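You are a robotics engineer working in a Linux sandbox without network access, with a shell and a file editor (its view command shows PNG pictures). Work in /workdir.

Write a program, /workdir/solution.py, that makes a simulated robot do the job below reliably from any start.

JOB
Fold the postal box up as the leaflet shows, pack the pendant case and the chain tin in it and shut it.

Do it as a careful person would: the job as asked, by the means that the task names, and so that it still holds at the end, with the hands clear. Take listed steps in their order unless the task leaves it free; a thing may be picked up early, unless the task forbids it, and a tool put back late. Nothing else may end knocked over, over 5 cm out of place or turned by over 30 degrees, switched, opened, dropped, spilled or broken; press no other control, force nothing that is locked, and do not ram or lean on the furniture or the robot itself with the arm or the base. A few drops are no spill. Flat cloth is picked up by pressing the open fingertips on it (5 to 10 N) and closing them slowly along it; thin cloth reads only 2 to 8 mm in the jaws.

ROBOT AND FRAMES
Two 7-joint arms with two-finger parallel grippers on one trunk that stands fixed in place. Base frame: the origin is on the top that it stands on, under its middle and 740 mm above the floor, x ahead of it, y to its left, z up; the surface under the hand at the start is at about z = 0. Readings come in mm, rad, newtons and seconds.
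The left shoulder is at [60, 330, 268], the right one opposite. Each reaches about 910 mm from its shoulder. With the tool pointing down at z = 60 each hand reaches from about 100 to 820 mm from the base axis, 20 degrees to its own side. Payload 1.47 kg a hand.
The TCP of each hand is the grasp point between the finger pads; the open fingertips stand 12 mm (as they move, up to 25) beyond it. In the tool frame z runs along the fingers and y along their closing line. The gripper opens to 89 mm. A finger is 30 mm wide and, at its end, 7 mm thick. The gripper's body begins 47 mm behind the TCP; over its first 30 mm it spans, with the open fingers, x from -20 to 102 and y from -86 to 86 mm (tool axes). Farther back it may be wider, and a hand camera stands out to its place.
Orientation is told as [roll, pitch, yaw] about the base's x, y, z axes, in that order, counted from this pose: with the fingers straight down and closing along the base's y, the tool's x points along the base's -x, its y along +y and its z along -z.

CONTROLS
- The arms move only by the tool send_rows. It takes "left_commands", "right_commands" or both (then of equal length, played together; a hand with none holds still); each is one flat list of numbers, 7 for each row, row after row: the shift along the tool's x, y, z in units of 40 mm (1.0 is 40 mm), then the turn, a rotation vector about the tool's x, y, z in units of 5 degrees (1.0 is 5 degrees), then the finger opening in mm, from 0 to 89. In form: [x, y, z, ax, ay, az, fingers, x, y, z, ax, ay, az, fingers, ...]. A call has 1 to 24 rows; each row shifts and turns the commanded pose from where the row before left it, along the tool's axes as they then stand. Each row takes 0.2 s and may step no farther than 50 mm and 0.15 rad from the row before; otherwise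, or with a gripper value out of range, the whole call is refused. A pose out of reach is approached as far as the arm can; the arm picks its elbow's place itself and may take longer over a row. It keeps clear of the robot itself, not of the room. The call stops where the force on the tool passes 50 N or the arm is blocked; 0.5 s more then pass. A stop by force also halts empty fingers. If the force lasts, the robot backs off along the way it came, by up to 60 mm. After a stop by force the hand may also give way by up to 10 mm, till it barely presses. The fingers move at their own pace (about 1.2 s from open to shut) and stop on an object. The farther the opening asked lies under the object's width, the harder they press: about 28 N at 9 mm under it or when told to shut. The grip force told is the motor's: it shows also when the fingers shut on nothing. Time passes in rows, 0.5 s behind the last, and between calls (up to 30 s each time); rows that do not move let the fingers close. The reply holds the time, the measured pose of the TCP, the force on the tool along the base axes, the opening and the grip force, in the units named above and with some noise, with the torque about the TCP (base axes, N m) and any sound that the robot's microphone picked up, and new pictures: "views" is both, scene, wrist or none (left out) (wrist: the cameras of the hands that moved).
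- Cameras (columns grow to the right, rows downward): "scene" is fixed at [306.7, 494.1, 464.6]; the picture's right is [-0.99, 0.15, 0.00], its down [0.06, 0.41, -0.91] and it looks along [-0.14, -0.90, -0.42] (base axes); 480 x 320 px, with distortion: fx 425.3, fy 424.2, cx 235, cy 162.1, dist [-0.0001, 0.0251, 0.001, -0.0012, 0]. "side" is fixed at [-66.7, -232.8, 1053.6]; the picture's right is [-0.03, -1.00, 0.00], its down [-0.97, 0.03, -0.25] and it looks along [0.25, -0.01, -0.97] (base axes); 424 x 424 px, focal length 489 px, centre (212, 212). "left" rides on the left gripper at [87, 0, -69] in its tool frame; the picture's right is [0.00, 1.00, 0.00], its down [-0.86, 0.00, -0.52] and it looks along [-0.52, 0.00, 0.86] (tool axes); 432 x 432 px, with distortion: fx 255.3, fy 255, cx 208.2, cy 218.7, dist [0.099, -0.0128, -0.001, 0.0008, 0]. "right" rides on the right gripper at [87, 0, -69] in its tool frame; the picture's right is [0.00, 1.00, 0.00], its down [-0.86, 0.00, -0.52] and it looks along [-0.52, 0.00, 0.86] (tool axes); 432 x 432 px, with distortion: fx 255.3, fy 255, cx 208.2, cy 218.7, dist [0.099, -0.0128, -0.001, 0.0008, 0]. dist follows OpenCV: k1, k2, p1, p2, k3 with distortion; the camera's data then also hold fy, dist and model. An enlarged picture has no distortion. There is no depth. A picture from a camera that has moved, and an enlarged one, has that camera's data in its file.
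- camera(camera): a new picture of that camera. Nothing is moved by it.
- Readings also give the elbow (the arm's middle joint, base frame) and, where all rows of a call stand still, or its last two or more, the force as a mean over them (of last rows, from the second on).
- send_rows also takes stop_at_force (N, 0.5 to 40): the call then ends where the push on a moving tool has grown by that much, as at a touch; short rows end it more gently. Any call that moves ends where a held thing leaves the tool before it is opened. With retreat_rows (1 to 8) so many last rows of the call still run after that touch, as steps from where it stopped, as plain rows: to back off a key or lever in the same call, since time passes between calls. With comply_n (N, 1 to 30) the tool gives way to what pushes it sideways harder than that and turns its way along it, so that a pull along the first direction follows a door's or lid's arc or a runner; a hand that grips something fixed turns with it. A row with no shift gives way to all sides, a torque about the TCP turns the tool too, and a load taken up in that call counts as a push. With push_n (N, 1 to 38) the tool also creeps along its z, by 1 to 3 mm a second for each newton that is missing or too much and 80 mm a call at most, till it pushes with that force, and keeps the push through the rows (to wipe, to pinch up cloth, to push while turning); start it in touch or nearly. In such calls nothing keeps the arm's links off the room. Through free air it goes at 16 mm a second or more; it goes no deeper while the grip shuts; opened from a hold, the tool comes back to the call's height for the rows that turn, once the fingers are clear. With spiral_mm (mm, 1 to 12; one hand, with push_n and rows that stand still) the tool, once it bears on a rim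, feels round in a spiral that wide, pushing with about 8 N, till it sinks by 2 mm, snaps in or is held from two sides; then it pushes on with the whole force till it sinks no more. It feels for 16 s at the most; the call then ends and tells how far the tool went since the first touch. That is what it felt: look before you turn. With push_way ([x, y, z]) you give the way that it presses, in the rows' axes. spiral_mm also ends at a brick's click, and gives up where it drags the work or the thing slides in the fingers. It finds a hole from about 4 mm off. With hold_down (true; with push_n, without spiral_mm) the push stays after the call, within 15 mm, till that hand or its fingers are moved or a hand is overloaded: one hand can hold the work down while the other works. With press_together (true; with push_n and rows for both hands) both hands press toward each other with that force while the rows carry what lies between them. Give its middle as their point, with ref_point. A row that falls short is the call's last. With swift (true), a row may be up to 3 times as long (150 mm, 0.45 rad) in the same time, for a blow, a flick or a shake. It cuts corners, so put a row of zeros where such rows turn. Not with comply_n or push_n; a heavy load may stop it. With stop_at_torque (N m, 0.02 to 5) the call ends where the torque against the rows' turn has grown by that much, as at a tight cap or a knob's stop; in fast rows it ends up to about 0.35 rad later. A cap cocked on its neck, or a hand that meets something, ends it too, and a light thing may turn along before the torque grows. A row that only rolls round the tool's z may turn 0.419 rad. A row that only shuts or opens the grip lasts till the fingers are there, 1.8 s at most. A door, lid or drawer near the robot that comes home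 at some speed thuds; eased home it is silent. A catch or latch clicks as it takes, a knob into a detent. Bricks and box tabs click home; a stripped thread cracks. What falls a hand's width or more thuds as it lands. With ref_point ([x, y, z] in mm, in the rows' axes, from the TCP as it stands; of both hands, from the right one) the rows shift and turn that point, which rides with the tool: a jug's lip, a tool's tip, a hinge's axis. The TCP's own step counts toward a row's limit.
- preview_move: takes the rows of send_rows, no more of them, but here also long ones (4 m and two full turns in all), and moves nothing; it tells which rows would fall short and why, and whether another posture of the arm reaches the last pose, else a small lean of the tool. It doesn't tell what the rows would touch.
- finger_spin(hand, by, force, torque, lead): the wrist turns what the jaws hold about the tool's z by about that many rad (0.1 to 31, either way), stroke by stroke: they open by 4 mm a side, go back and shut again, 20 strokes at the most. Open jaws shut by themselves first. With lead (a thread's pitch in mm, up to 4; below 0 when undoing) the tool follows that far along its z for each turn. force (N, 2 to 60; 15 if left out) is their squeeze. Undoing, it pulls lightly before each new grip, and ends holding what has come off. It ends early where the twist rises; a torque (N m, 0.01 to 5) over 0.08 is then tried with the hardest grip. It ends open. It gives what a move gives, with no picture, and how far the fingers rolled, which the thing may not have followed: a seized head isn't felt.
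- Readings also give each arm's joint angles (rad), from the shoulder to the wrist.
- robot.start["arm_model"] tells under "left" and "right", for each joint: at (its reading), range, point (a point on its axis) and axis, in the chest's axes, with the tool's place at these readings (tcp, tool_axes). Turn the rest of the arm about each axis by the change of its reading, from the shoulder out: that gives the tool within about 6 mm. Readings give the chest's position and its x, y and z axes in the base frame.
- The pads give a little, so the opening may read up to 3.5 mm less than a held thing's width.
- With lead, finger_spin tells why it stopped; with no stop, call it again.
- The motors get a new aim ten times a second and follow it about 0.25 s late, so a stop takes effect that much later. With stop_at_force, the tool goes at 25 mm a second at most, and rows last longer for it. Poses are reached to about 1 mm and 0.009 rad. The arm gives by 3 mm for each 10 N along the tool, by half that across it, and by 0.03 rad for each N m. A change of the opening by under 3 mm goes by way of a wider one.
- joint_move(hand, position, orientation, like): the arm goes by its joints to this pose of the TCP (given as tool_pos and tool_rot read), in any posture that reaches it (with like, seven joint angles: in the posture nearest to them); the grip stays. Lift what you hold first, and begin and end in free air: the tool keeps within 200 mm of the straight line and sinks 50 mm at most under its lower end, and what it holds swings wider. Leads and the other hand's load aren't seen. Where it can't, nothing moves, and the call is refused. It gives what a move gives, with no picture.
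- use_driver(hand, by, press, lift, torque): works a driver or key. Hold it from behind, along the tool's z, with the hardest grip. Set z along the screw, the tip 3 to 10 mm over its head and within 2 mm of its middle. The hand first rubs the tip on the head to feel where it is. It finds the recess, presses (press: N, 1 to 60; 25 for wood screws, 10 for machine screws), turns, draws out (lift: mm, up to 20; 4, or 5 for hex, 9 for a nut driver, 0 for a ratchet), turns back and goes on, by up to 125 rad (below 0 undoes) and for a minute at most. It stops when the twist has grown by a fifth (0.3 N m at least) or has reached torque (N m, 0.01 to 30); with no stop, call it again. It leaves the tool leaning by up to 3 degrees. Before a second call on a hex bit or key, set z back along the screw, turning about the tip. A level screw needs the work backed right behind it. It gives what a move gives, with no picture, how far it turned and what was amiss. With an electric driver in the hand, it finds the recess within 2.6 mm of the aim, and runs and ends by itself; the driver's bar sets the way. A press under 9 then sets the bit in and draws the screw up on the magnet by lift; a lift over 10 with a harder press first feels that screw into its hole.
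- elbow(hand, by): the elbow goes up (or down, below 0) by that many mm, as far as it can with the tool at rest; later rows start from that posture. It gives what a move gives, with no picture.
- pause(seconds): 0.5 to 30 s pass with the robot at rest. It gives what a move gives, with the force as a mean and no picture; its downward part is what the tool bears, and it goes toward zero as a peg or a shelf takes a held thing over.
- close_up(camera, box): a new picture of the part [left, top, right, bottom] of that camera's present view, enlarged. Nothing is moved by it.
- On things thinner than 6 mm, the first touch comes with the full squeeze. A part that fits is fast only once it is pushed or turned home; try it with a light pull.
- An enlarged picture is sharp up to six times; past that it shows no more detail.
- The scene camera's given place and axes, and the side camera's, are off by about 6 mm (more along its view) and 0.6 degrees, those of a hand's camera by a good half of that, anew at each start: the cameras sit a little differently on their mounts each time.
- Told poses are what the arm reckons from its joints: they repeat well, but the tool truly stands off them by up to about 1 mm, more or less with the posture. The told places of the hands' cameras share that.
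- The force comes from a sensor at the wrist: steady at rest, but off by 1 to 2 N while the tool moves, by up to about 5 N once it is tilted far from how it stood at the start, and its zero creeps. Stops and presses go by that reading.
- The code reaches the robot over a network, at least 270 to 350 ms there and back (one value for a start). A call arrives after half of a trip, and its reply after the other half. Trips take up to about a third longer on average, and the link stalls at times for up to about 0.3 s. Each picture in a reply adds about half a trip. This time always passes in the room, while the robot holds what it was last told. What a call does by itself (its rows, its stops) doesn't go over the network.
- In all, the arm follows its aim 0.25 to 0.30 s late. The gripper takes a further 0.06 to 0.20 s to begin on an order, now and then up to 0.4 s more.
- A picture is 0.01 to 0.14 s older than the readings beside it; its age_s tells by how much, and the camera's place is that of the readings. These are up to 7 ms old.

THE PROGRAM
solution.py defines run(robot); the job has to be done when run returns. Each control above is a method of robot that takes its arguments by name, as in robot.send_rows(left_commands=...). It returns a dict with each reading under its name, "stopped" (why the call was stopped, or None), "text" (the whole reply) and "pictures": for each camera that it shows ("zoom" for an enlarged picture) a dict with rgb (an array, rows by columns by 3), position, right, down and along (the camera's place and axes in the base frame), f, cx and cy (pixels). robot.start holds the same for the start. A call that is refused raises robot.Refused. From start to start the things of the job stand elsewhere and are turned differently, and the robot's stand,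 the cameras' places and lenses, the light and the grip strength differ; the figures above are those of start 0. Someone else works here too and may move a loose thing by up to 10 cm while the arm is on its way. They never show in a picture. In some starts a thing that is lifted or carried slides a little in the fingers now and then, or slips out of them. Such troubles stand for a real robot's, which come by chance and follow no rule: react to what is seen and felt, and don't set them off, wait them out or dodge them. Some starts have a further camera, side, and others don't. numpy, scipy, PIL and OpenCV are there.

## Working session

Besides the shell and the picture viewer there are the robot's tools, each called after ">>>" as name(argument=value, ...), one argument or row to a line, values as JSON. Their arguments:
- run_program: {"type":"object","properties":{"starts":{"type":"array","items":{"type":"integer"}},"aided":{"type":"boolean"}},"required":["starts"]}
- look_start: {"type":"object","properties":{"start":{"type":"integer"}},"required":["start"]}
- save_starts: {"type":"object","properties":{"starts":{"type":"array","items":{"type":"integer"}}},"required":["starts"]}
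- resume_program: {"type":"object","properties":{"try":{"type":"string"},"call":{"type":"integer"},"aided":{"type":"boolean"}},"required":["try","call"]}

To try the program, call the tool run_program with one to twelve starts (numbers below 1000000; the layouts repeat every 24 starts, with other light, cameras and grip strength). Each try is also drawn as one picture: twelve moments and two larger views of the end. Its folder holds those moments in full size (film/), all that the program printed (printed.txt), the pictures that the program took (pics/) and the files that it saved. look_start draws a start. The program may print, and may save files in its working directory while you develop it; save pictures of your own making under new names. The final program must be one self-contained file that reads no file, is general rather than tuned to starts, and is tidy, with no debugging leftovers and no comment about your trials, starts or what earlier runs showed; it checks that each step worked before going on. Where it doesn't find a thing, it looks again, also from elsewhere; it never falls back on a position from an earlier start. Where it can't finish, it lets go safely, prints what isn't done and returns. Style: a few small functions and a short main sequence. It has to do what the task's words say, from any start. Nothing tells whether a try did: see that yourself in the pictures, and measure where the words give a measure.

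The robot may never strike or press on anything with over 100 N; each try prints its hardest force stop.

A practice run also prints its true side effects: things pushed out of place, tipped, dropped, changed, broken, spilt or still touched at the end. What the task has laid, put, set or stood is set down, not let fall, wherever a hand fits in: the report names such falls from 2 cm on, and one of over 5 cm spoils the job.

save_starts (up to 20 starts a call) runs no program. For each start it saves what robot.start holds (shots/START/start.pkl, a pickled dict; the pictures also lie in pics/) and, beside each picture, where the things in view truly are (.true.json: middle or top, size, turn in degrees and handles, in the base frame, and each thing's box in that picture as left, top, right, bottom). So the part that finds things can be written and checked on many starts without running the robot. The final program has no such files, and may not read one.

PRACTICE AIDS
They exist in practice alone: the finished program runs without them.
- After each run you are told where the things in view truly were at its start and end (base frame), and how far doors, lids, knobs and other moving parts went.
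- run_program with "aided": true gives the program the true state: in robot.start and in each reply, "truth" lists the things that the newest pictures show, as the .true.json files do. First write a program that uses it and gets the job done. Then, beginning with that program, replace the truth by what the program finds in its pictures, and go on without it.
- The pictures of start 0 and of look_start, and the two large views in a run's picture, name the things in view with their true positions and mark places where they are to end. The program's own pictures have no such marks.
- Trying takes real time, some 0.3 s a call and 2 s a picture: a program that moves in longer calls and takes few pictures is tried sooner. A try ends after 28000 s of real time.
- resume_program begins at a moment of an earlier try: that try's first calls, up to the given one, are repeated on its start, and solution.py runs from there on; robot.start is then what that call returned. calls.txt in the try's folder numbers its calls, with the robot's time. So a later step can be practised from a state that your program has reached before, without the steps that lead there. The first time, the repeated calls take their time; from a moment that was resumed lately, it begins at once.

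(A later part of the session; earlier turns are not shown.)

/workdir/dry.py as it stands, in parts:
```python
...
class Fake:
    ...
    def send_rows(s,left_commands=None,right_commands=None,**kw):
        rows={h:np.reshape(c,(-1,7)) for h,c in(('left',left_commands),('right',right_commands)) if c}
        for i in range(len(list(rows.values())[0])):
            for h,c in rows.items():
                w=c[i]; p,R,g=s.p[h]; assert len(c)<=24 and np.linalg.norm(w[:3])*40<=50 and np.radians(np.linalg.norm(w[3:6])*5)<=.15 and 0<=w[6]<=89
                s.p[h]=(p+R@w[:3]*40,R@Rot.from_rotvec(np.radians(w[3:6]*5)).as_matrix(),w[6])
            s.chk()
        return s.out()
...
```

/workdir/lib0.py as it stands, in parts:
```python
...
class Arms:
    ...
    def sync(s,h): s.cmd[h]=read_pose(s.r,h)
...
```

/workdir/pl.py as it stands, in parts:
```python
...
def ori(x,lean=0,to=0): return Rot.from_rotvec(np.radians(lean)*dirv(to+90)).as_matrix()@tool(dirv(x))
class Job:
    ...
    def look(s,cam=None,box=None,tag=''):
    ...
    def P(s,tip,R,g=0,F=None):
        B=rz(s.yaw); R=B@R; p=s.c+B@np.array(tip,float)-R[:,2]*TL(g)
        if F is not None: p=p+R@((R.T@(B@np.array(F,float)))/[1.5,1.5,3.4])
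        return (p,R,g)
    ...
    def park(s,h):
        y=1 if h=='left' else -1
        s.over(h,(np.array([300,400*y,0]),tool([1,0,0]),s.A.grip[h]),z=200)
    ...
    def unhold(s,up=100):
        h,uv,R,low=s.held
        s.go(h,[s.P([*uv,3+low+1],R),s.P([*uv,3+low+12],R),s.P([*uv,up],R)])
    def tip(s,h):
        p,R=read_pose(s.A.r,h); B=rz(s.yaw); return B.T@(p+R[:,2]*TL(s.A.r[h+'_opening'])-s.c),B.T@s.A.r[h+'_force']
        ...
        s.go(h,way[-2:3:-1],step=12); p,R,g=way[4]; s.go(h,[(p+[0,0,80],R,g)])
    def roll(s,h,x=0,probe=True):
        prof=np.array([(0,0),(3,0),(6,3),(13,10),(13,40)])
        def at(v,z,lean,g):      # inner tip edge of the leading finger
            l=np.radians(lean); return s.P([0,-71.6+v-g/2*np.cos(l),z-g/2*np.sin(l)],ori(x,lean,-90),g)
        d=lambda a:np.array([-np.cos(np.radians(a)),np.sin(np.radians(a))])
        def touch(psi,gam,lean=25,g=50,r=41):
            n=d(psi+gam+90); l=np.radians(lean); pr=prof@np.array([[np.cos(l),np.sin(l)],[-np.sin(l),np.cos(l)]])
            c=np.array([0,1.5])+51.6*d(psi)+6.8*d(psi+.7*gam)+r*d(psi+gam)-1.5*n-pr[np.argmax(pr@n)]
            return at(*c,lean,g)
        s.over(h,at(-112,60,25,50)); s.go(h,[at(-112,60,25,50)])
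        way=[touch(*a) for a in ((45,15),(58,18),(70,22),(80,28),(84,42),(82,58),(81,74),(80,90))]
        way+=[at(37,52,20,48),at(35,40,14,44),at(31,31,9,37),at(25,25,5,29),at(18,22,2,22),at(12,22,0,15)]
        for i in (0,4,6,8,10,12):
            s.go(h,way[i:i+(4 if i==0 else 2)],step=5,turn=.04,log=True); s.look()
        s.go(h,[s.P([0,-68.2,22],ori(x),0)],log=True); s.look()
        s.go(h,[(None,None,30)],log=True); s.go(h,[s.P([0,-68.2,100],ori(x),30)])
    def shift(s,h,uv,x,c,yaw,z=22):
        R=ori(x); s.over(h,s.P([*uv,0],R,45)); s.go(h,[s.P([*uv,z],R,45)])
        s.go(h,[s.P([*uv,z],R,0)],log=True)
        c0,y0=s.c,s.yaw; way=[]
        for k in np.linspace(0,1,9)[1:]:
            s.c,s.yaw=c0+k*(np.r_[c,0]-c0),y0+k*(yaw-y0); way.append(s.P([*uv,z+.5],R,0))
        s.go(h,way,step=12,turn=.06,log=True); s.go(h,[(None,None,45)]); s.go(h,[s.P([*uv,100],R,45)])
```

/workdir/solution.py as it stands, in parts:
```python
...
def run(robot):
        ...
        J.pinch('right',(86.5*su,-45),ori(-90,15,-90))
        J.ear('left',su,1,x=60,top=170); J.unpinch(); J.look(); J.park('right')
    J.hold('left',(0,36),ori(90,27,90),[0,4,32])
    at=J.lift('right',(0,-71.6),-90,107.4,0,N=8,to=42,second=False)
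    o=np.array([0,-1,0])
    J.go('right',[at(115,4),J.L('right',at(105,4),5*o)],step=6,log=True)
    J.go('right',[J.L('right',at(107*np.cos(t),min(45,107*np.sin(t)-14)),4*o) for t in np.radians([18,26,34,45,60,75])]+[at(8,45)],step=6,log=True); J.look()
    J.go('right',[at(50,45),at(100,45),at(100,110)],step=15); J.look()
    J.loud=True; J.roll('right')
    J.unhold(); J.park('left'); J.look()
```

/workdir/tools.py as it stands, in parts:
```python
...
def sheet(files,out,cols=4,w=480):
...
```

```bash
cd /workdir; cat lib0.py; echo -----; cat rec.py; echo ----; cat dry.py; echo ----; cat lay.py
```

```text
import numpy as np, pickle, os, cv2
from scipy.spatial.transform import Rotation as Rot
np.set_printoptions(precision=1,suppress=True,linewidth=160)
DOWN=np.diag([-1.,1,-1])
def rx(d): return Rot.from_euler('x',d,degrees=True).as_matrix()
def ry(d): return Rot.from_euler('y',d,degrees=True).as_matrix()
def rz(d): return Rot.from_euler('z',d,degrees=True).as_matrix()
def read_pose(r,h):
    return np.array(r[h+'_tool_pos'],float), Rot.from_euler('xyz',r[h+'_tool_rot']).as_matrix()@DOWN
class Arms:
    def __init__(s,robot):
        s.robot=robot; s.r=robot.start; s.cmd={}; s.grip={}
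        for h in ('left','right'):
            s.cmd[h]=read_pose(s.r,h); s.grip[h]=min(89,max(0,s.r[h+'_opening']))
    def sync(s,h): s.cmd[h]=read_pose(s.r,h)
    def rows(s,h,way,step=40,turn=0.13):
        p,R=s.cmd[h]; g=s.grip[h]; out=[]
        for w in way:
            p1=np.array(w[0],float) if w[0] is not None else p; R1=w[1] if len(w)>1 and w[1] is not None else R; g1=w[2] if len(w)>2 else g
            rv=Rot.from_matrix(R.T@R1).as_rotvec()
            n=max(1,int(np.ceil(max(np.linalg.norm(p1-p)/step,np.linalg.norm(rv)/turn))))
            for i in range(n):
                Ri=R@Rot.from_rotvec(rv*i/n).as_matrix()
                out.append(list(Ri.T@(p1-p)/n/40)+list(np.degrees(rv/n)/5)+[g1])
            p,R,g=p1,R1,g1
        return out,(p,R),g
    def go(s,step=40,turn=0.13,views='none',left=None,right=None,log=True,**kw):
        ways={h:w for h,w in (('left',left),('right',right)) if w}
        rows={}
        for h,w in ways.items():
            rows[h],s.cmd[h],s.grip[h]=s.rows(h,w,step,turn)
        n=max(map(len,rows.values()))
        for h in rows: rows[h]+= [[0]*6+[s.grip[h]]]*(n-len(rows[h]))
        for i in range(0,n,24):
            a={h+'_commands':[float(x) for r in rows[h][i:i+24] for x in r] for h in rows}
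            s.r=s.robot.send_rows(views=views if i+24>=n else 'none',**a,**kw)
            if s.r['stopped']: break
        for h in ways:
            p,R=read_pose(s.r,h)
            if log: print(f"#{s.robot._n} t{s.r['t']:.0f} {h[0]} p{p} e{p-s.cmd[h][0]} a{np.degrees(Rot.from_matrix(R@s.cmd[h][1].T).as_rotvec())} F{np.array(s.r[h+'_force'])} g{s.r[h+'_opening']}",s.r['stopped'] or '', s.r.get('sound') or '')
            if s.r['stopped']: s.sync(h)
        return s.r
    def jm(s,h,p,R,like=None):
        kw={} if like is None else {'like':[float(x) for x in like]}
        s.r=s.robot.joint_move(hand=h,position=[float(x) for x in p],orientation=[float(x) for x in Rot.from_matrix(R@DOWN.T).as_euler('xyz')],**kw)
        s.cmd[h]=(np.array(p,float),R)
        print('jm',h,np.array(s.r[h+'_tool_pos']),np.degrees(s.r[h+'_joint angles']),s.r['stopped'] or '')
def things(r): return {t['name'].replace('postal box ','') :t for t in r.get('truth',[])}
def angles(r): return {n:t['now'] for n,t in things(r).items() if 'now' in t}
def project(pic,P):
    P=np.atleast_2d(P)-pic['position']
    c=np.stack([P@pic['right'],P@pic['down'],P@pic['along']],-1)
    x,y=c[...,0]/c[...,2],c[...,1]/c[...,2]
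    if 'dist' in pic:
        k1,k2,p1,p2,k3=pic['dist']; r2=x*x+y*y; k=1+k1*r2+k2*r2**2+k3*r2**3
        x,y=x*k+2*p1*x*y+p2*(r2+2*x*x), y*k+p1*(r2+2*y*y)+2*p2*x*y
    return np.stack([pic['f']*x+pic['cx'],pic.get('fy',pic['f'])*y+pic['cy']],-1)
def zoom(robot,cam,pic,P,rad):
    c=project(pic,P)[0]; d=np.linalg.norm(np.array(P)-pic['position']); w=pic['f']*rad/d
    H,W=pic['rgb'].shape[:2]; h=w*H/W
    w=min(w,W/2);h=min(h,H/2)
    c=np.clip(c,[w,h],[W-w,H-h])
    return robot.close_up(camera=cam,box=[int(c[0]-w),int(c[1]-h),int(c[0]+w),int(c[1]+h)])
def ray(pic,uv):
    uv=np.atleast_2d(np.array(uv,float))
    K=np.array([[pic['f'],0,pic['cx']],[0,pic.get('fy',pic['f']),pic['cy']],[0,0,1]])
    n=cv2.undistortPoints(uv[:,None],K,np.array(pic.get('dist',np.zeros(5)),float))[:,0]
    return n[:,:1]*pic['right']+n[:,1:]*pic['down']+pic['along']
def onplane(pic,uv,val=0,ax=2):
    d=ray(pic,uv); return pic['position']+d*((val-pic['position'][ax])/d[:,ax])[:,None]
def start(s): return pickle.load(open(f'/workdir/shots/{s}/start.pkl','rb'))

PTS=np.array([[0,0,0],[0,0,0],[0,0,293],[52.5,0,293],[-25,0,635.5],[-25,0,635.5],[-101,0,732.5],[-101,0,882.5]])
SH={'left':np.array([60,330,268.]),'right':np.array([60,-330,268.])}
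SG={'left':np.array([-1,1,-1,1,-1,1,-1]),'right':np.ones(7)}
LO=np.array([-3.054,-2.024,-3.054,-.052,-3.054,-1.658,-3.054]); HI=np.array([3.054,2.059,3.054,3.159,3.054,3.106,3.054])
def fk(h,q):
    R=np.eye(3); p=SH[h].copy(); fr=[]
    for i in range(7):
        a=q[i]*SG[h][i]; c,s=np.cos(a),np.sin(a)
        R=R@(np.array([[c,-s,0],[s,c,0],[0,0,1]]) if i%2==0 else np.array([[c,0,s],[0,1,0],[-s,0,c]]))
        fr.append((p,R)); p=p+R@(PTS[i+1]-PTS[i])
    return p,R@np.diag([-1.,-1,1]),fr
def jac(h,p,fr):
    J=np.zeros((6,7))
    for i,(o,R) in enumerate(fr):
        a=R[:,2 if i%2==0 else 1]*SG[h][i]; J[:3,i]=np.cross(a,p-o)/300; J[3:,i]=a
    return J
def ik(h,p,R,q,pref=True,n=80):
    q=np.array(q,float)
    for k in range(n):
        p1,R1,fr=fk(h,q); e=np.r_[(p-p1)/300,Rot.from_matrix(R@R1.T).as_rotvec()]
        J=jac(h,p1,fr); Ji=J.T@np.linalg.inv(J@J.T+1e-4*np.eye(6)); dq=Ji@e
        if pref and k<n-10: dq+=(np.eye(7)-Ji@J)@(-.3*q*[0,0,1,0,.3,0,0])
        q=np.clip(q+dq/max(1,np.abs(dq).max()/.3),LO+.05,HI-.05)
    return q,np.linalg.norm(e)
def best_ik(h,p,R):
    out=[]
    az=np.arctan2(*(p-SH[h])[1::-1])*SG[h][0]
    for j5 in (0,2,-2):
      for j7 in (-2,0,2):
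        q,e=ik(h,np.array(p,float),R,[az,0,0,2,j5,1.2,j7])
        if e<2e-3: out.append((abs(q[2])+.3*abs(q[4])+3*max(0,abs(q[6])-2.6),q))
    return min(out,key=lambda t:t[0])[1] if out else None
def jgo(A,h,p,R):
    A.jm(h,p,R,best_ik(h,np.array(p,float),R))
def tool(xdir,zdir=(0,0,-1)):
    z=np.array(zdir,float); z/=np.linalg.norm(z); x=np.array(xdir,float); x-=z*(x@z); x/=np.linalg.norm(x)
    return np.stack([x,np.cross(z,x),z],1)
def peek(robot,cam='scene',names=None,box=None):
    r=robot.camera(camera=cam) if box is None else robot.close_up(camera=cam,box=box)
    b=things(r).get('postal box',{})
    print('   ',b.get('centre'),b.get('yaw'),b.get('tilt'),{k:v for k,v in angles(r).items() if abs(v)>.4})
    return r
def TL(g): return float(np.interp(g,[0,10,20,30,45,60,70,80,89],[24.6,25,25.4,25,23.8,21,18.8,15.8,12.4]))
def best_ik(h,p,R):
    out=[]
    az=np.arctan2(*(p-SH[h])[1::-1])*SG[h][0]
    for j3 in (0,.8,-.8):
      for j7 in (-2.8,-1,1,2.8):
        q,e=ik(h,np.array(p,float),R,[az,0,j3,2,0,1.2,j7])
        if e<2e-3: out.append((abs(q[2])+.3*abs(q[4])+3*max(0,abs(q[6])-2.6)+3*(q[5]<0),q))
    return min(out,key=lambda t:t[0])[1] if out else None
-----
"""dev only: records a try's replies, and replays them so a resumed try rebuilds the program's state.
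   /workdir/resume.txt holds '<run number> <call>' for the next resumed try."""
import pickle,glob,os,sys,io,numpy as np
def _read(f):
    out=[]
    with open(f,'rb') as fh:
        while True:
            try: out.append(pickle.load(fh))
            except EOFError: return out
class Rec:
    def __init__(s,robot):
        s._r=robot; s.Refused=robot.Refused; s.start=robot.start; s._old=[]; s._n=0
        s._f=open('rec.pkl','wb'); s._out=sys.stdout
        if robot.start.get('t',1)!=0:
            run,call=map(int,open('/workdir/resume.txt').read().split())
            old=_read(glob.glob(f'/workdir/runs/{run:03d}_*/rec.pkl')[0])[:call+1]; s.start=old[0][2]; s._old=old[1:]
            a,b=robot.start,old[-1][2]
            print('resume check',a.get('t'),b.get('t'),[np.round(np.subtract(a[k],b[k]),1).tolist() for k in ('left_tool_pos','right_tool_pos') if k in a and k in b])
            sys.stdout=io.StringIO()
        s._save('start',{},s.start)
    def _save(s,name,kw,r):
        pickle.dump((name,kw,r),s._f); s._f.flush()
    def __getattr__(s,name):
        def call(**kw):
            s._n+=1
            if s._old:
                n,k,r=s._old.pop(0)
                if n!=name: sys.stdout=s._out; raise RuntimeError(f'replay differs at {s._n}: {n} vs {name}')
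                if not s._old: sys.stdout=s._out
            else:
                try: r=getattr(s._r,name)(**kw)
                except s._r.Refused as e: r=str(e)
            s._save(name,kw,r)
            if isinstance(r,str): raise s.Refused(r)
            return r
        return call
----
"""dev: runs solution.py on a kinematic stand-in (no physics). usage: dry.py START [resume]"""
import sys,os,copy,runpy,glob
sys.path.insert(0,'/workdir')
from pl import *
from rec import _read
import lay
class Fake:
    class Refused(Exception): pass
    def __init__(s,st,res):
        s.start=start(st); s.truth=list(lay.truth(st).values())
        if res:
            run,call=map(int,open('/workdir/resume.txt').read().split())
            old=_read(glob.glob(f'/workdir/runs/{run:03d}_*/rec.pkl')[0])[:call+1]
            s.start=dict(s.start)
            for n,k,r in old:
                if isinstance(r,dict):
                    s.start.update(r)
                    if r.get('truth'): s.truth=r['truth']
        s.r=dict(s.start); s.p={h:(*read_pose(s.r,h),s.r[h+'_opening']) for h in('left','right')}; s.n=0
    def out(s):
        r=dict(s.r); r['stopped']=None; r['truth']=s.truth if s.n<3 and r['t']<10 else []; r['t']=r['t']+1; s.n+=1
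        for h,(p,R,g) in s.p.items():
            r[h+'_tool_pos']=p; r[h+'_tool_rot']=Rot.from_matrix(R@DOWN.T).as_euler('xyz'); r[h+'_opening']=g; r[h+'_force']=np.array([0,0,0.])
        s.r=r; return r
    def chk(s):
        if np.linalg.norm(s.p['left'][0]-s.p['right'][0])<300:
            d=gap(s.p['left'],s.p['right'])
            if d<8 and getattr(s,'w',-1)!=s.n: print('!! hands',round(d,1),'call',s.n+1,file=sys.stderr); s.w=s.n
    def send_rows(s,left_commands=None,right_commands=None,**kw):
        rows={h:np.reshape(c,(-1,7)) for h,c in(('left',left_commands),('right',right_commands)) if c}
        for i in range(len(list(rows.values())[0])):
            for h,c in rows.items():
                w=c[i]; p,R,g=s.p[h]; assert len(c)<=24 and np.linalg.norm(w[:3])*40<=50 and np.radians(np.linalg.norm(w[3:6])*5)<=.15 and 0<=w[6]<=89
                s.p[h]=(p+R@w[:3]*40,R@Rot.from_rotvec(np.radians(w[3:6]*5)).as_matrix(),w[6])
            s.chk()
        return s.out()
    def joint_move(s,hand,position,orientation,like=None):
        s.p[hand]=(np.array(position),Rot.from_euler('xyz',orientation).as_matrix()@DOWN,s.p[hand][2]); s.chk()
        if like: s.r[hand+'_joint angles']=np.array(like)
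        return s.out()
    def __getattr__(s,n): return lambda **kw:s.out()
os.makedirs('/tmp/dry',exist_ok=True); os.chdir('/tmp/dry')
_p,_C=Job.press,Job.C
Job.press=lambda s,*a,**k:_p(s,*a,**k) if s.robot._old else 0
Job.C=lambda s,h:_C(s,h) if s.robot._old else np.eye(3)*.05
f=Fake(int(sys.argv[1]),len(sys.argv)>2)
runpy.run_path('/workdir/solution.py')['run'](f); print('dry ok',f.n,file=sys.stderr)
----
import json,numpy as np,cv2,glob
def truth(s):
    th={}
    for f in glob.glob(f'/workdir/shots/{s}/pics/*.true.json'):
        for t in json.load(open(f))['things']: th[t['name']]=t
    return th
HALF=[(0,-179),(81.5,-179),(84,-130),(88,-123),(88,-71.6),(89.8,-71.6),(89.8,-127),(126,-127),(136,-107),(138,-68),(138,68),(136,107),(126,127),(89.8,127),(89.8,71.6),(86.5,71.6),(86.5,122.6),(82,128),(98,135),(112,152),(125,174),(125,231),(82,247.5),(77.5,255.7),(65.5,298.5)]
OUT=np.array(HALF+[(-u,v) for u,v in HALF[::-1]])
def R2(d): a=np.radians(d); return np.array([[np.cos(a),-np.sin(a)],[np.sin(a),np.cos(a)]])
def rect(c,yaw,a,b): return np.array([[-a,-b],[a,-b],[a,b],[-a,b]])/2@R2(yaw).T+c[:2]
def draw(s,extra=(),k=.2):
    im=np.full((int(950*k),int(1500*k),3),255,np.uint8)
    px=lambda P:np.round(np.stack([(750-np.array(P)[...,1])*k,(750-np.array(P)[...,0])*k],-1)).astype(np.int32)
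    th=truth(s); b=th['postal box']
    cv2.fillPoly(im,[px(OUT@R2(b['yaw']).T+b['centre'][:2])],(150,200,230))
    for n,col in (('postal box leaflet',(200,120,60)),('order board',(40,80,140))):
        if n in th: t=th[n]; cv2.fillPoly(im,[px(rect(np.array(t['centre']),t['yaw'],*t['size'][:2]))],col)
    for c,r in (((0,0),52),((60,330),63),((60,-330),63)):
        cv2.circle(im,tuple(px(c)),int(r*k),(90,90,90),-1)
    for c in ((60,330),(60,-330)): cv2.circle(im,tuple(px(c)),int(215*k),(190,190,190),1)
    for (x,y,yaw),col in extra: cv2.polylines(im,[px(OUT@R2(yaw).T+[x,y])],True,col,1)
    cv2.putText(im,str(s),(3,14),0,.5,(0,0,0)); cv2.rectangle(im,(0,0),im.shape[1::-1],(0,0,0))
    return im
if __name__=='__main__':
    ims=[draw(s) for s in range(24)]
    cv2.imwrite('v/s.png',np.vstack([np.hstack(ims[i:i+4]) for i in range(0,24,4)]))
```

```bash
cd /workdir; ls runs | tail -8; ls runs/024*/ runs/024*/pics | head -60; cat tools.py; tail -30 runs/024*/printed.txt
```

```text
017_start19
018_start19
019_start19
020_start19
021_start19
022_start19
023_start19
024_start19
runs/024_start19/:
calls.txt
film
film.png
pics
printed.txt
rec.pkl
solution.py

runs/024_start19/pics:
036_scene.json
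036_scene.png
044_scene.json
044_scene.png
057_scene.json
057_scene.png
075_scene.json
075_scene.png
083_scene.json
083_scene.png
097_scene.json
097_scene.png
117_scene.json
117_scene.png
135_scene.json
135_scene.png
155_scene.json
155_scene.png
177_scene.json
177_scene.png
179_scene.json
179_scene.png
185_scene.json
185_scene.png
187_scene.json
187_scene.png
189_scene.json
189_scene.png
191_scene.json
191_scene.png
193_scene.json
193_scene.png
195_scene.json
195_scene.png
197_scene.json
197_scene.png
203_scene.json
203_scene.png
import json,glob,numpy as np,cv2,sys,os
from PIL import Image, ImageDraw
def load(f):
    d=json.load(open(f[:-4]+'.json'))
    d={k:(np.array(v) if isinstance(v,list) else v) for k,v in d.items()}
    d['rgb']=np.array(Image.open(f).convert('RGB')); return d
def last(k=0): return sorted(glob.glob('/workdir/runs/*'),key=lambda s:int(os.path.basename(s).split('_')[0]))[-1-k]
def sheet(files,out,cols=4,w=480):
    ims=[]
    for f in files:
        im=Image.open(f).convert('RGB'); im=im.resize((w,int(im.height*w/im.width)),Image.LANCZOS)
        ImageDraw.Draw(im).text((3,3),os.path.basename(f),fill=(255,255,0)); ims.append(im)
    rows=[ims[i:i+cols] for i in range(0,len(ims),cols)]
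    H=[max(i.height for i in r) for r in rows]
    S=Image.new('RGB',(w*min(cols,len(ims)),sum(H))); y=0
    for r,h in zip(rows,H):
        for j,im in enumerate(r): S.paste(im,(j*w,y))
        y+=h
    S.save(out)
if __name__=='__main__':
    pat=sys.argv[1] if len(sys.argv)>1 else '*'
    fs=[f for f in sorted(glob.glob(last()+'/pics/'+pat+'.png')) if not os.path.basename(f).startswith('000')]
    sheet(fs,'/workdir/v/s.png',int(sys.argv[2]) if len(sys.argv)>2 else 4,int(sys.argv[3]) if len(sys.argv)>3 else 400)
  [25] held [ 289.2 -117. ] 25.2 tilt 0 rbe=-28 rfe=-28 rs=148
  [31]  [ 289.2 -116.3] 25.3 tilt 0 rbe=-33 rfe=-33 rs=92
  [41]  [313. -40.] 8.0 tilt 0 rbe=-33 rfe=-33
#54 t130 l tip[21.7 -0.2  5.5] F[ 3.8 -0.  27.5] g0.0 r tip[-70.8  -0.7  22.9] F[-13.3  -1.4  18.6] g0.0  
  [55] held [313.9 -39.6] 8.1 tilt 0 lbe=-30 lfe=-30 ls=148 rbe=-33 rfe=-33 rs=90
  [61]  [312.8 -39.1] 8.0 tilt 0 lbe=-31 lfe=-31 ls=92 rbe=-33 rfe=-33 rs=90
#70 t176 r tip[  66.2 -102.7   35.3] F[ 0.2 -1.3  0.3] g0.0 stopped in row 17 (right hand): the force on the tool passed its limit at 52 N (the readings are from after the stop); the commanded pose is now the measured one 
  [73]  [315.9 -28.1] 7.4 tilt 0 lbe=-31 lfe=-31 ls=92 rbe=-12 rfe=72 rs=92
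  [91]  [315.6 -28.1] 7.4 tilt 0 lbe=-31 lfe=-31 ls=92 rbe=86 rfe=66 rs=90
!! posture 93 left [1.1, -0.4, -0.04, 2.81, 0.17, 0.5, 2.62]
  [107]  [315.3 -28.8] 7.0 tilt 0 fw=1 lbe=-6 lfe=87 ls=90 rbe=85 rfe=66 rs=90
  [125]  [315.3 -29.1] 7.0 tilt 0 fw=1 lbe=84 lfe=85 ls=90 rbe=85 rfe=66 rs=90
  [145]  [315.3 -29.3] 7.0 tilt 0 fw=82 iw=2 lbe=84 lfe=89 ls=89 rbe=85 rfe=87 rs=76 wt=19
  [147]  [315.4 -29.3] 6.9 tilt 0 fw=40 iw=2 lbe=84 lfe=87 ls=89 rbe=85 rfe=72 rs=76 wt=19
#152 t348 l tip[ 0.2 35.7  9.3] F[-0.9  2.7 31.4] g0.0 r tip[ -0.1 -98.9  73. ] F[-1.3 -1.1  0.2] g49.9  
  [153]  [315.6 -29.5] 6.9 tilt 0 fw=80 iw=4 lbe=84 lfe=89 ls=88 rbe=85 rfe=87 rs=76 wt=25
#154 t350 l tip[ 0.  35.9  9.3] F[-0.6  2.5 30.4] g0.0 r tip[  0.3 -70.3  75. ] F[-0.3 -0.8  2.8] g50.6  
  [155]  [315.6 -29.5] 6.9 tilt 0 fw=90 iw=8 lbe=84 lfe=90 ls=88 rbe=85 rfe=96 rs=78 wt=33
#156 t353 l tip[ 0.  35.9  9.3] F[-0.6  2.4 30.6] g0.0 r tip[ -0.1 -57.8  55.7] F[-0.4 -1.1  4.9] g50.6  
  [157]  [315.6 -29.5] 6.9 tilt 0 fw=90 iw=25 lbe=84 lfe=90 ls=88 rbe=85 rfe=97 rs=81 wt=49
#158 t356 l tip[ 0.  35.9  9.3] F[-0.9  2.6 31.1] g0.0 r tip[ -0.2 -57.4  35.1] F[-0.5  0.1  2.9] g44.8  
  [159]  [315.6 -29.6] 6.9 tilt 0 fw=88 iw=22 lbe=84 lfe=90 ls=89 rbe=85 rfe=90 rs=89 wt=91
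#160 t358 l tip[-0.2 36.7 10. ] F[-1.4  1.7  5. ] g0.0 r tip[  0.4 -58.8  27. ] F[-0.3  0.9  2.5] g30.1 stopped in row 5 (right hand): the held thing left the tool; the commanded pose is now the measured one 
  [161]  [315.6 -29.8] 6.9 tilt 0 fw=88 iw=42 lbe=84 lfe=90 ls=90 rbe=85 rfe=90 rs=90 wt=97
#162 t360 r tip[  0.8 -64.4  23.7] F[-0.2  4.2  6.2] g19.5  
  [163]  [316.  -30.3] 7.1 tilt 0 fw=89 iw=62 lbe=84 lfe=90 ls=90 rbe=85 rfe=90 rs=90 wt=97
#164 t362 r tip[  0.6 -66.   23.9] F[-2.4  3.9  8. ] g19.2  
  [165]  [316.1 -32.1] 7.2 tilt 0 fw=89 iw=64 lbe=84 lfe=90 ls=90 rbe=85 rfe=90 rs=90 wt=96
#166 t364 r tip[  0.7 -63.9  25.2] F[-0.3  1.7  2.4] g30.7  
  [171]  [316.  -37.2] 7.1 tilt 0 fw=50 iw=34 lbe=84 lfe=87 ls=90 rbe=85 rfe=87 rs=90 wt=56
```

View /workdir/start0/pics/000_side.png

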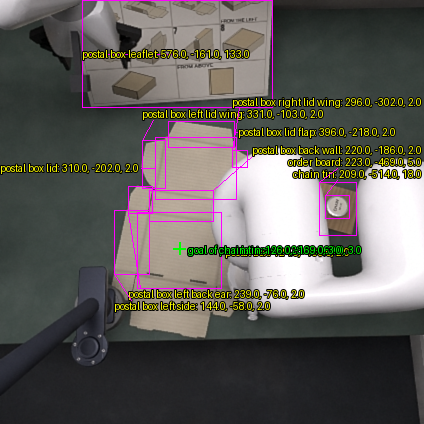

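```bash
cd /workdir; python -c "
from tools import *
fs=[f'runs/024_start19/pics/{n}_scene.png' for n in ('179','187','191','195','197','203')]
sheet(fs,'v/s.png',3,480)"; cat runs/024*/calls.txt | sed -n '145,175p' | cut -c1-150
```

```text
145 328.7 s camera
146 332.1 s send_rows
147 332.4 s camera
148 334.9 s send_rows
149 338.4 s joint_move
150 339.7 s send_rows
151 345.4 s send_rows
152 347.6 s send_rows
153 348.0 s camera
154 350.4 s send_rows
155 350.8 s camera
156 353.0 s send_rows
157 353.3 s camera
158 355.5 s send_rows
159 355.9 s camera
160 358.1 s send_rows
161 358.4 s camera
162 360.3 s send_rows
163 360.6 s camera
164 361.8 s send_rows
165 362.2 s camera
166 364.2 s send_rows
167 366.0 s send_rows
168 367.7 s send_rows
169 369.4 s send_rows
170 373.2 s joint_move
171 373.5 s camera
```

View /workdir/v/s.png

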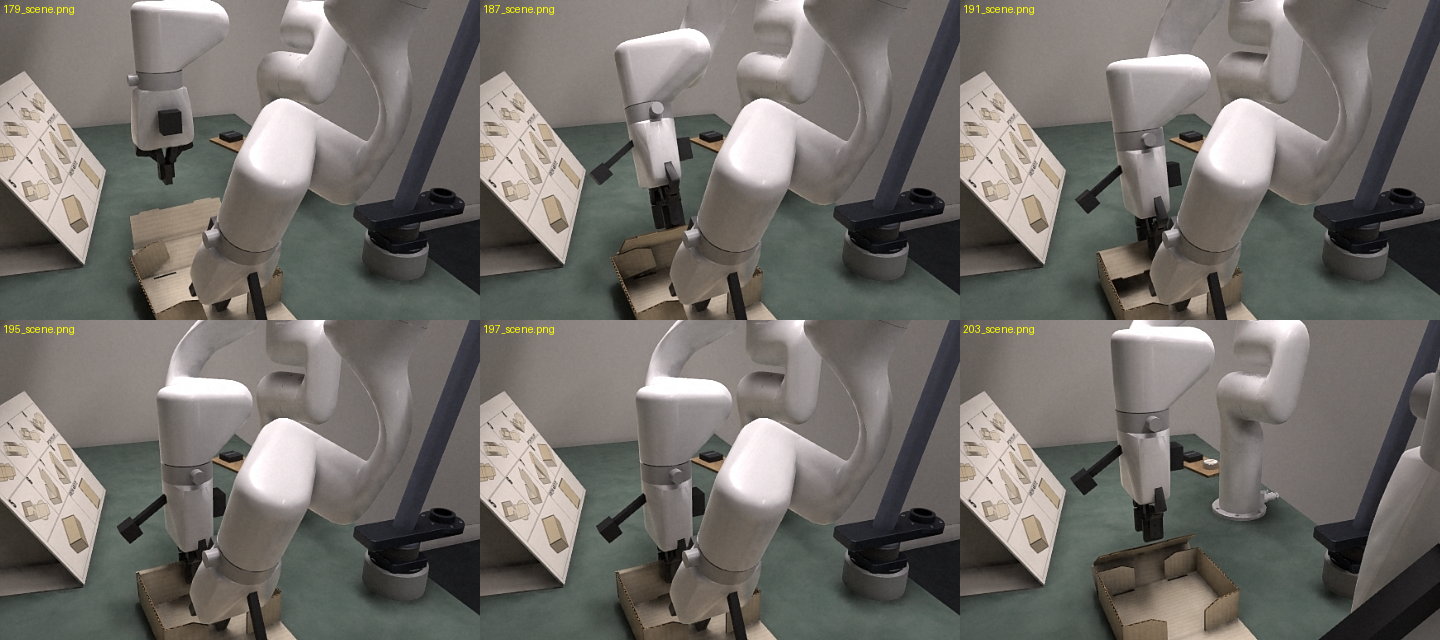

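```bash
cd /workdir; python - <<'E'
s=open('solution.py').read()
a=s.index("    J.loud=True; J.roll('right')")
s=s[:a]+'''    J.loud=True; at=J.roll1('right')
    # --- new
    h,uv,R,low=J.held
    J.go('left',[J.P([0,36,low+8],R),J.P([0,2,low+8],R),J.P([0,2,low+3],R)],step=10)
    J.push('left',30); J.look()
    def go(way,**k):
        for i in range(3):
            r=J.go('right',way,log=True,**k)
            if not r['stopped']: break
            way=way[-1:]
        J.look()
    go([at(31,30,9,37),at(28,20,4,33)],step=5,turn=.04)
    go([at(27,10,0,29)],step=5,turn=.04)
    go([at(21,12,0,23),at(15,14,0,17)],step=5)
    go([J.P([0,-68.2,15],ori(0),0)]*2)
    go([J.P([0,-68.2,19],ori(0),0)])
    go([J.P([0,-68.2,23],ori(0),0)])
    go([J.P([0,-68.2,12],ori(0),0)],step=4)
    print(J.A.r['text'])
    J.go('right',[(None,None,30)],log=True); J.go('right',[J.P([0,-68.2,100],ori(0),30)]); J.look()
'''
open('solution.py','w').write(s)
p=open('pl.py').read()
p=p.replace("    def roll(s,h,x=0,probe=True):","    def push(s,h,N,n=4):\n        R=s.A.cmd[h][1]\n        s.A.r=s.robot.send_rows(**{h+'_commands':[0.,0,0,0,0,0,s.A.grip[h]]*n},push_n=N,hold_down=True,push_way=[float(x) for x in R.T@[0,0,-1]],views='none')\n        print('push',s.A.r['t'],*s.tip(h),s.A.r['stopped']); s.A.sync(h)\n    def roll1(s,h,x=0,probe=True):")
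a=p.index("        for i in (0,4,6,8,10,12):"); b=p.index("    def shift")
p=p[:a]+"        for i in (0,4,6,8):\n            s.go(h,way[i:i+(4 if i==0 else 2)],step=5,turn=.04,log=True); s.look()\n        return at\n"+p[b:]
open('pl.py','w').write(p)
E
echo "24 159" > resume.txt; python dry.py 19 r 2>&1 | tail -32 | cut -c1-170
```

```text
!! posture 93 left [1.1, -0.4, -0.04, 2.81, 0.17, 0.5, 2.62]
!! hands 6.5 call 1
!! hands 6.5 call 2
!! hands 7.2 call 4
!! hands 7.6 call 6
!! hands 7.6 call 8
!! hands 8.0 call 19
dry ok 20
resume check 355.5 None []
  [159]  [315.6 -29.6] 6.9 tilt 0 fw=88 iw=22 lbe=84 lfe=90 ls=89 rbe=85 rfe=90 rs=89 wt=91
push 357.5 [ 4.1 -1.9 23.7] [0. 0. 0.] None
#163 t360 r tip[ -0.  -59.6  19.2] F[0. 0. 0.] g33.0  
#165 t362 r tip[  0.  -58.6  10.4] F[0. 0. 0.] g29.0  
#167 t364 r tip[ -0.  -64.6  14.3] F[0. 0. 0.] g17.0  
#169 t366 r tip[ -0.  -67.7  15.3] F[0. 0. 0.] g0.0  
#171 t368 r tip[ -0.  -67.7  19.3] F[0. 0. 0.] g0.0  
#173 t370 r tip[ -0.1 -67.7  23.3] F[0. 0. 0.] g0.0  
#175 t372 r tip[ -0.  -67.7  12.3] F[0. 0. 0.] g0.0  
taken
#177 t374 r tip[ -0.  -67.7  11.9] F[0. 0. 0.] g30.0  
```

```bash
cd /workdir; sed -i 's/J.P(\[0,2,low+8\],R),J.P(\[0,2,low+3\],R)/J.P([0,7,low+8],R),J.P([0,7,low+3],R)/' solution.py; python dry.py 19 r 2>&1 | grep '!!'
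```

```text
!! posture 93 left [1.1, -0.4, -0.04, 2.81, 0.17, 0.5, 2.62]
```

>>> resume_program(
  try="024_start19",
  call=159,
  aided=true,
)

```text
start 19: the program ran to its end; ended at 380 s after 20 calls; force stops 1, the hardest at 53 N; side effects: post box is still touched; picture: runs/025_start19/film.png
truly, at the start (base frame, mm): postal box middle [247.0, -236.0, 2.0], turned 24.0 degrees; pendant case middle [55.0, -698.0, 19.0], turned -161.0 degrees; postal box inside top [247.0, -235.0, 3.0], turned 24.0 degrees; chain tin middle [25.0, -609.0, 18.0], turned -161.0 degrees; postal box right back ear middle [311.0, -103.0, 2.0], turned to 0.0 degrees (shut 90.0, open 0.0); postal box right side middle [350.0, -192.0, 2.0], turned to -0.0 degrees (shut 90.0, open 0.0); postal box right lid wing middle [263.0, -20.0, 2.0], turned to 0.0 degrees (shut 90.0, open 0.0); order board middle [40.0, -654.0, 5.0], turned -161.0 degrees; postal box right front ear middle [389.0, -281.0, 2.0], turned to -0.0 degrees (shut 90.0, open 0.0); postal box back wall middle [209.0, -147.0, 2.0], turned to -0.0 degrees (shut 90.0, open 0.0); postal box lid middle [172.0, -63.0, 2.0], turned to 0.0 degrees (shut 90.0, open 0.0); postal box leaflet middle [561.0, -379.0, 133.0], turned -98.0 degrees; postal box lid flap middle [137.0, 17.0, 2.0], turned to 0.0 degrees (shut 90.0, open 0.0); postal box front wall middle [286.0, -326.0, 2.0], turned to -0.0 degrees (shut 90.0, open 0.0); postal box wall top middle [298.0, -352.0, 2.0], turned to -0.0 degrees (shut 90.0, open 0.0); polishing cloth middle [336.0, 296.0, 17.0], its own corners [[271.0, 356.0, 12.0], [249.0, 283.0, 10.0], [399.0, 276.0, 1.0], [387.0, 393.0, 1.0]], 25% lying open
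truly, at the end (base frame, mm): postal box middle [316.0, -37.0, 1.0], turned 5.0 degrees; pendant case middle [55.0, -698.0, 19.0], turned -161.0 degrees; postal box inside top [316.0, -36.0, 3.0], turned 5.0 degrees; chain tin middle [25.0, -609.0, 18.0], turned -161.0 degrees; postal box wall top middle [322.0, -106.0, 53.0], turned to 76.9 degrees (shut 90.0, open 0.0); postal box right back ear middle [367.0, 38.0, 27.0], turned to 85.1 degrees (shut 90.0, open 0.0); postal box left back ear middle [252.0, 28.0, 27.0], turned to 84.0 degrees (shut 90.0, open 0.0); postal box back wall middle [307.0, 59.0, 2.0], turned to 0.2 degrees (shut 90.0, open 0.0); postal box inner wall middle [322.0, -102.0, 29.0], turned to 102.1 degrees (shut 90.0, open 0.0); postal box left side middle [230.0, -46.0, 27.0], turned to 90.0 degrees (shut 90.0, open 0.0); postal box right side middle [402.0, -29.0, 27.0], turned to 90.0 degrees (shut 90.0, open 0.0); postal box front wall middle [323.0, -109.0, 27.0], turned to 89.6 degrees (shut 90.0, open 0.0); postal box left front ear middle [266.0, -111.0, 27.0], turned to 89.6 degrees (shut 90.0, open 0.0); postal box right front ear middle [379.0, -100.0, 27.0], turned to 89.6 degrees (shut 90.0, open 0.0); postal box lid middle [298.0, 151.0, 2.0], turned to -0.1 degrees (shut 90.0, open 0.0); postal box left lid wing middle [197.0, 145.0, 2.0], turned to 0.1 degrees (shut 90.0, open 0.0)
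truly, parts that move: postal box right back ear turns from 90 (shut) to 0 (open) degrees: 0 at the start, -61.7 to 163.9 on the way, 85.1 at the end; postal box right side turns from 90 (shut) to 0 (open) degrees: -0 at the start, -0 to 155.7 on the way, 90 at the end; postal box right lid wing turns from 90 (shut) to 0 (open) degrees: 0 at the start, 0 to 0.2 on the way, 0.1 at the end; postal box right front ear turns from 90 (shut) to 0 (open) degrees: -0 at the start, -61.8 to 96.5 on the way, 89.6 at the end; postal box back wall turns from 90 (shut) to 0 (open) degrees: -0 at the start, -1.3 to 1.6 on the way, 0.2 at the end; postal box lid turns from 90 (shut) to 0 (open) degrees: 0 at the start, -0.3 to 0.2 on the way, -0.1 at the end; postal box lid flap turns from 90 (shut) to 0 (open) degrees: 0 at the start, 0 to 0 on the way, 0 at the end; postal box front wall turns from 90 (shut) to 0 (open) degrees: -0 at the start, -0 to 90.5 on the way, 89.6 at the end
316.  -31.1] 7.0 tilt 0 fw=87 iw=23 lbe=84 lfe=89 ls=89 rbe=85 rfe=89 rs=89 wt=90
#163 t365 l tip[-0.2  7.8  9. ] F[-6.1  8.8 30.3] g0.0 r tip[  0.9 -59.5  20.2] F[0.2 1.5 5. ] g33.3  
  [164]  [316.1 -31.8] 7.0 tilt 0 fw=88 iw=46 lbe=84 lfe=90 ls=90 rbe=85 rfe=90 rs=90 wt=97
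#165 t367 l tip[-0.3  8.4  9.1] F[-5.6  8.2 29.7] g0.0 r tip[  0.9 -59.   10.6] F[1.  2.5 2.4] g29.4  
  [166]  [316.4 -31.8] 6.9 tilt 0 fw=89 iw=56 lbe=84 lfe=90 ls=90 rbe=85 rfe=90 rs=90 wt=97
#167 t369 l tip[-0.5  5.8  9.3] F[-4.5  3.8 28.5] g0.0 r tip[ -0.1 -64.5  10.7] F[ 2.6  3.1 -6.7] g23.0  
  [168]  [317.  -34.5] 6.4 tilt 0 fw=89 iw=76 lbe=84 lfe=90 ls=90 rbe=85 rfe=90 rs=90 wt=87
#169 t371 l tip[-0.6  7.   9.3] F[-5.3  1.7 29.2] g0.0 r tip[ -0.3 -70.   12.6] F[ 3.1 -0.3 -3.9] g9.3  
  [170]  [317.1 -35.8] 6.3 tilt 0 fw=90 iw=109 lbe=84 lfe=90 ls=90 rbe=85 rfe=90 rs=90 wt=72
#171 t373 l tip[-0.9  7.9  9.4] F[-5.3  1.2 29.3] g0.0 r tip[ -1. -69.  13.] F[  4.9   4.  -11.2] g9.3  
  [172]  [316.8 -36.2] 6.0 tilt 0 fw=90 iw=109 lbe=84 lfe=90 ls=90 rbe=85 rfe=90 rs=90 wt=72
#173 t374 l tip[-1.   7.2 10.7] F[-6.6  1.  31.7] g0.0 r tip[ -1.5 -69.1  16.6] F[  5.    4.4 -14.5] g9.6  
  [174]  [316.1 -37.2] 5.3 tilt 2 bw=2 fw=90 iw=109 lbe=84 lfe=90 ls=90 rbe=85 rfe=90 rs=90 wt=71
#175 t376 l tip[-0.5  8.1  9.4] F[-5.3 -0.1 30. ] g0.0 r tip[  0.  -68.7  12.7] F[-1.  -1.8  4.7] g9.3  
  [176]  [316.1 -37.3] 5.5 tilt 0 fw=90 iw=108 lbe=84 lfe=90 ls=90 rbe=85 rfe=90 rs=90 wt=72
t: 376.1
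left_tool_pos: [313.5, -17.6, 31.1]
left_tool_rot: [0.0, -0.492, -1.454]
left_force: [-5.3, -0.6, 30.0]
left_still pressing with: 30
left_wrist_torque: [0.13, 0.16, -0.05]
left_opening: 0.0
left_grasp_force: 15.8
left_joint angles: [1.124, 0.204, -0.134, 2.508, 1.653, 0.239, 1.084]
left_elbow: [114.0, 233.1, 544.0]
right_tool_pos: [322.5, -105.5, 37.7]
right_tool_rot: [0.003, -0.002, -3.047]
right_force: [-0.8, -1.9, 4.7]
right_wrist_torque: [-0.13, 0.36, -0.06]
right_opening: 9.3
right_grasp_force: 18.3
right_joint angles: [0.382, 0.003, 0.325, 2.697, -0.007, 0.445, 0.618]
right_elbow: [101.2, -296.0, 561.1]
right joints allow a turn about the tool's z of: [2.443, -3.665]
chest position: [0.1, -0.0, 267.8]
chest axes: [[1.0, 0.0, 0.0003], [0.0, 1.0, 0.0], [-0.0003, 0.0, 1.0]]
stops so far: 1, the hardest at 53 N
#177 t378 l tip[-0.4  8.3  9.4] F[-5.2 -0.1 30.2] g0.0 r tip[  0.3 -67.8  10.7] F[0.1 0.6 0.1] g29.4  
  [179]  [316.1 -37.3] 5.5 tilt 0 fw=90 iw=102 lbe=84 lfe=90 ls=90 rbe=85 rfe=90 rs=90 wt=77
```

```bash
cd /workdir
python - <<'E'
s=open('solution.py').read()
a=s.index("    go([J.P([0,-68.2,15],ori(0),0)]*2)")
s=s[:a]+'''    go([J.P([0,-68.2,15],ori(0),0)]*2)
    J.go('right',[(None,None,30)],log=True); J.go('right',[J.P([0,-68.2,75],ori(0),30)]); J.look()
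    J.go('right',[J.P([0,-66,62],ori(90),0)]); 
    for z in (55,53,51,49,47,45):
        J.go('right',[J.P([0,-66,z],ori(90),0)],log=True); J.look()
        t=J.A.r['text']; print([l for l in t.split('\\n') if 'click' in l or 'sound' in l or 'hear' in l],[k for k in J.A.r if 'left' not in k and 'right' not in k])
    J.go('right',[J.P([0,-66,110],ori(90),0)]); J.look()
    J.unhold(); J.park('left'); J.park('right'); J.look(); J.look(box=[100,170,340,320])
'''
open('solution.py','w').write(s)
E
python dry.py 19 r 2>&1 | grep -E '!!|dry ok|Error'
```

```text
!! posture 93 left [1.1, -0.4, -0.04, 2.81, 0.17, 0.5, 2.62]
!! hands 6.1 call 15
!! hands 0.0 call 16
!! hands 0.0 call 18
!! hands 0.0 call 20
!! hands 0.0 call 22
!! hands 0.0 call 24
!! hands 0.0 call 26
!! hands 0.0 call 28
!! hands 0.0 call 30
!! hands 0.0 call 31
dry ok 36
```

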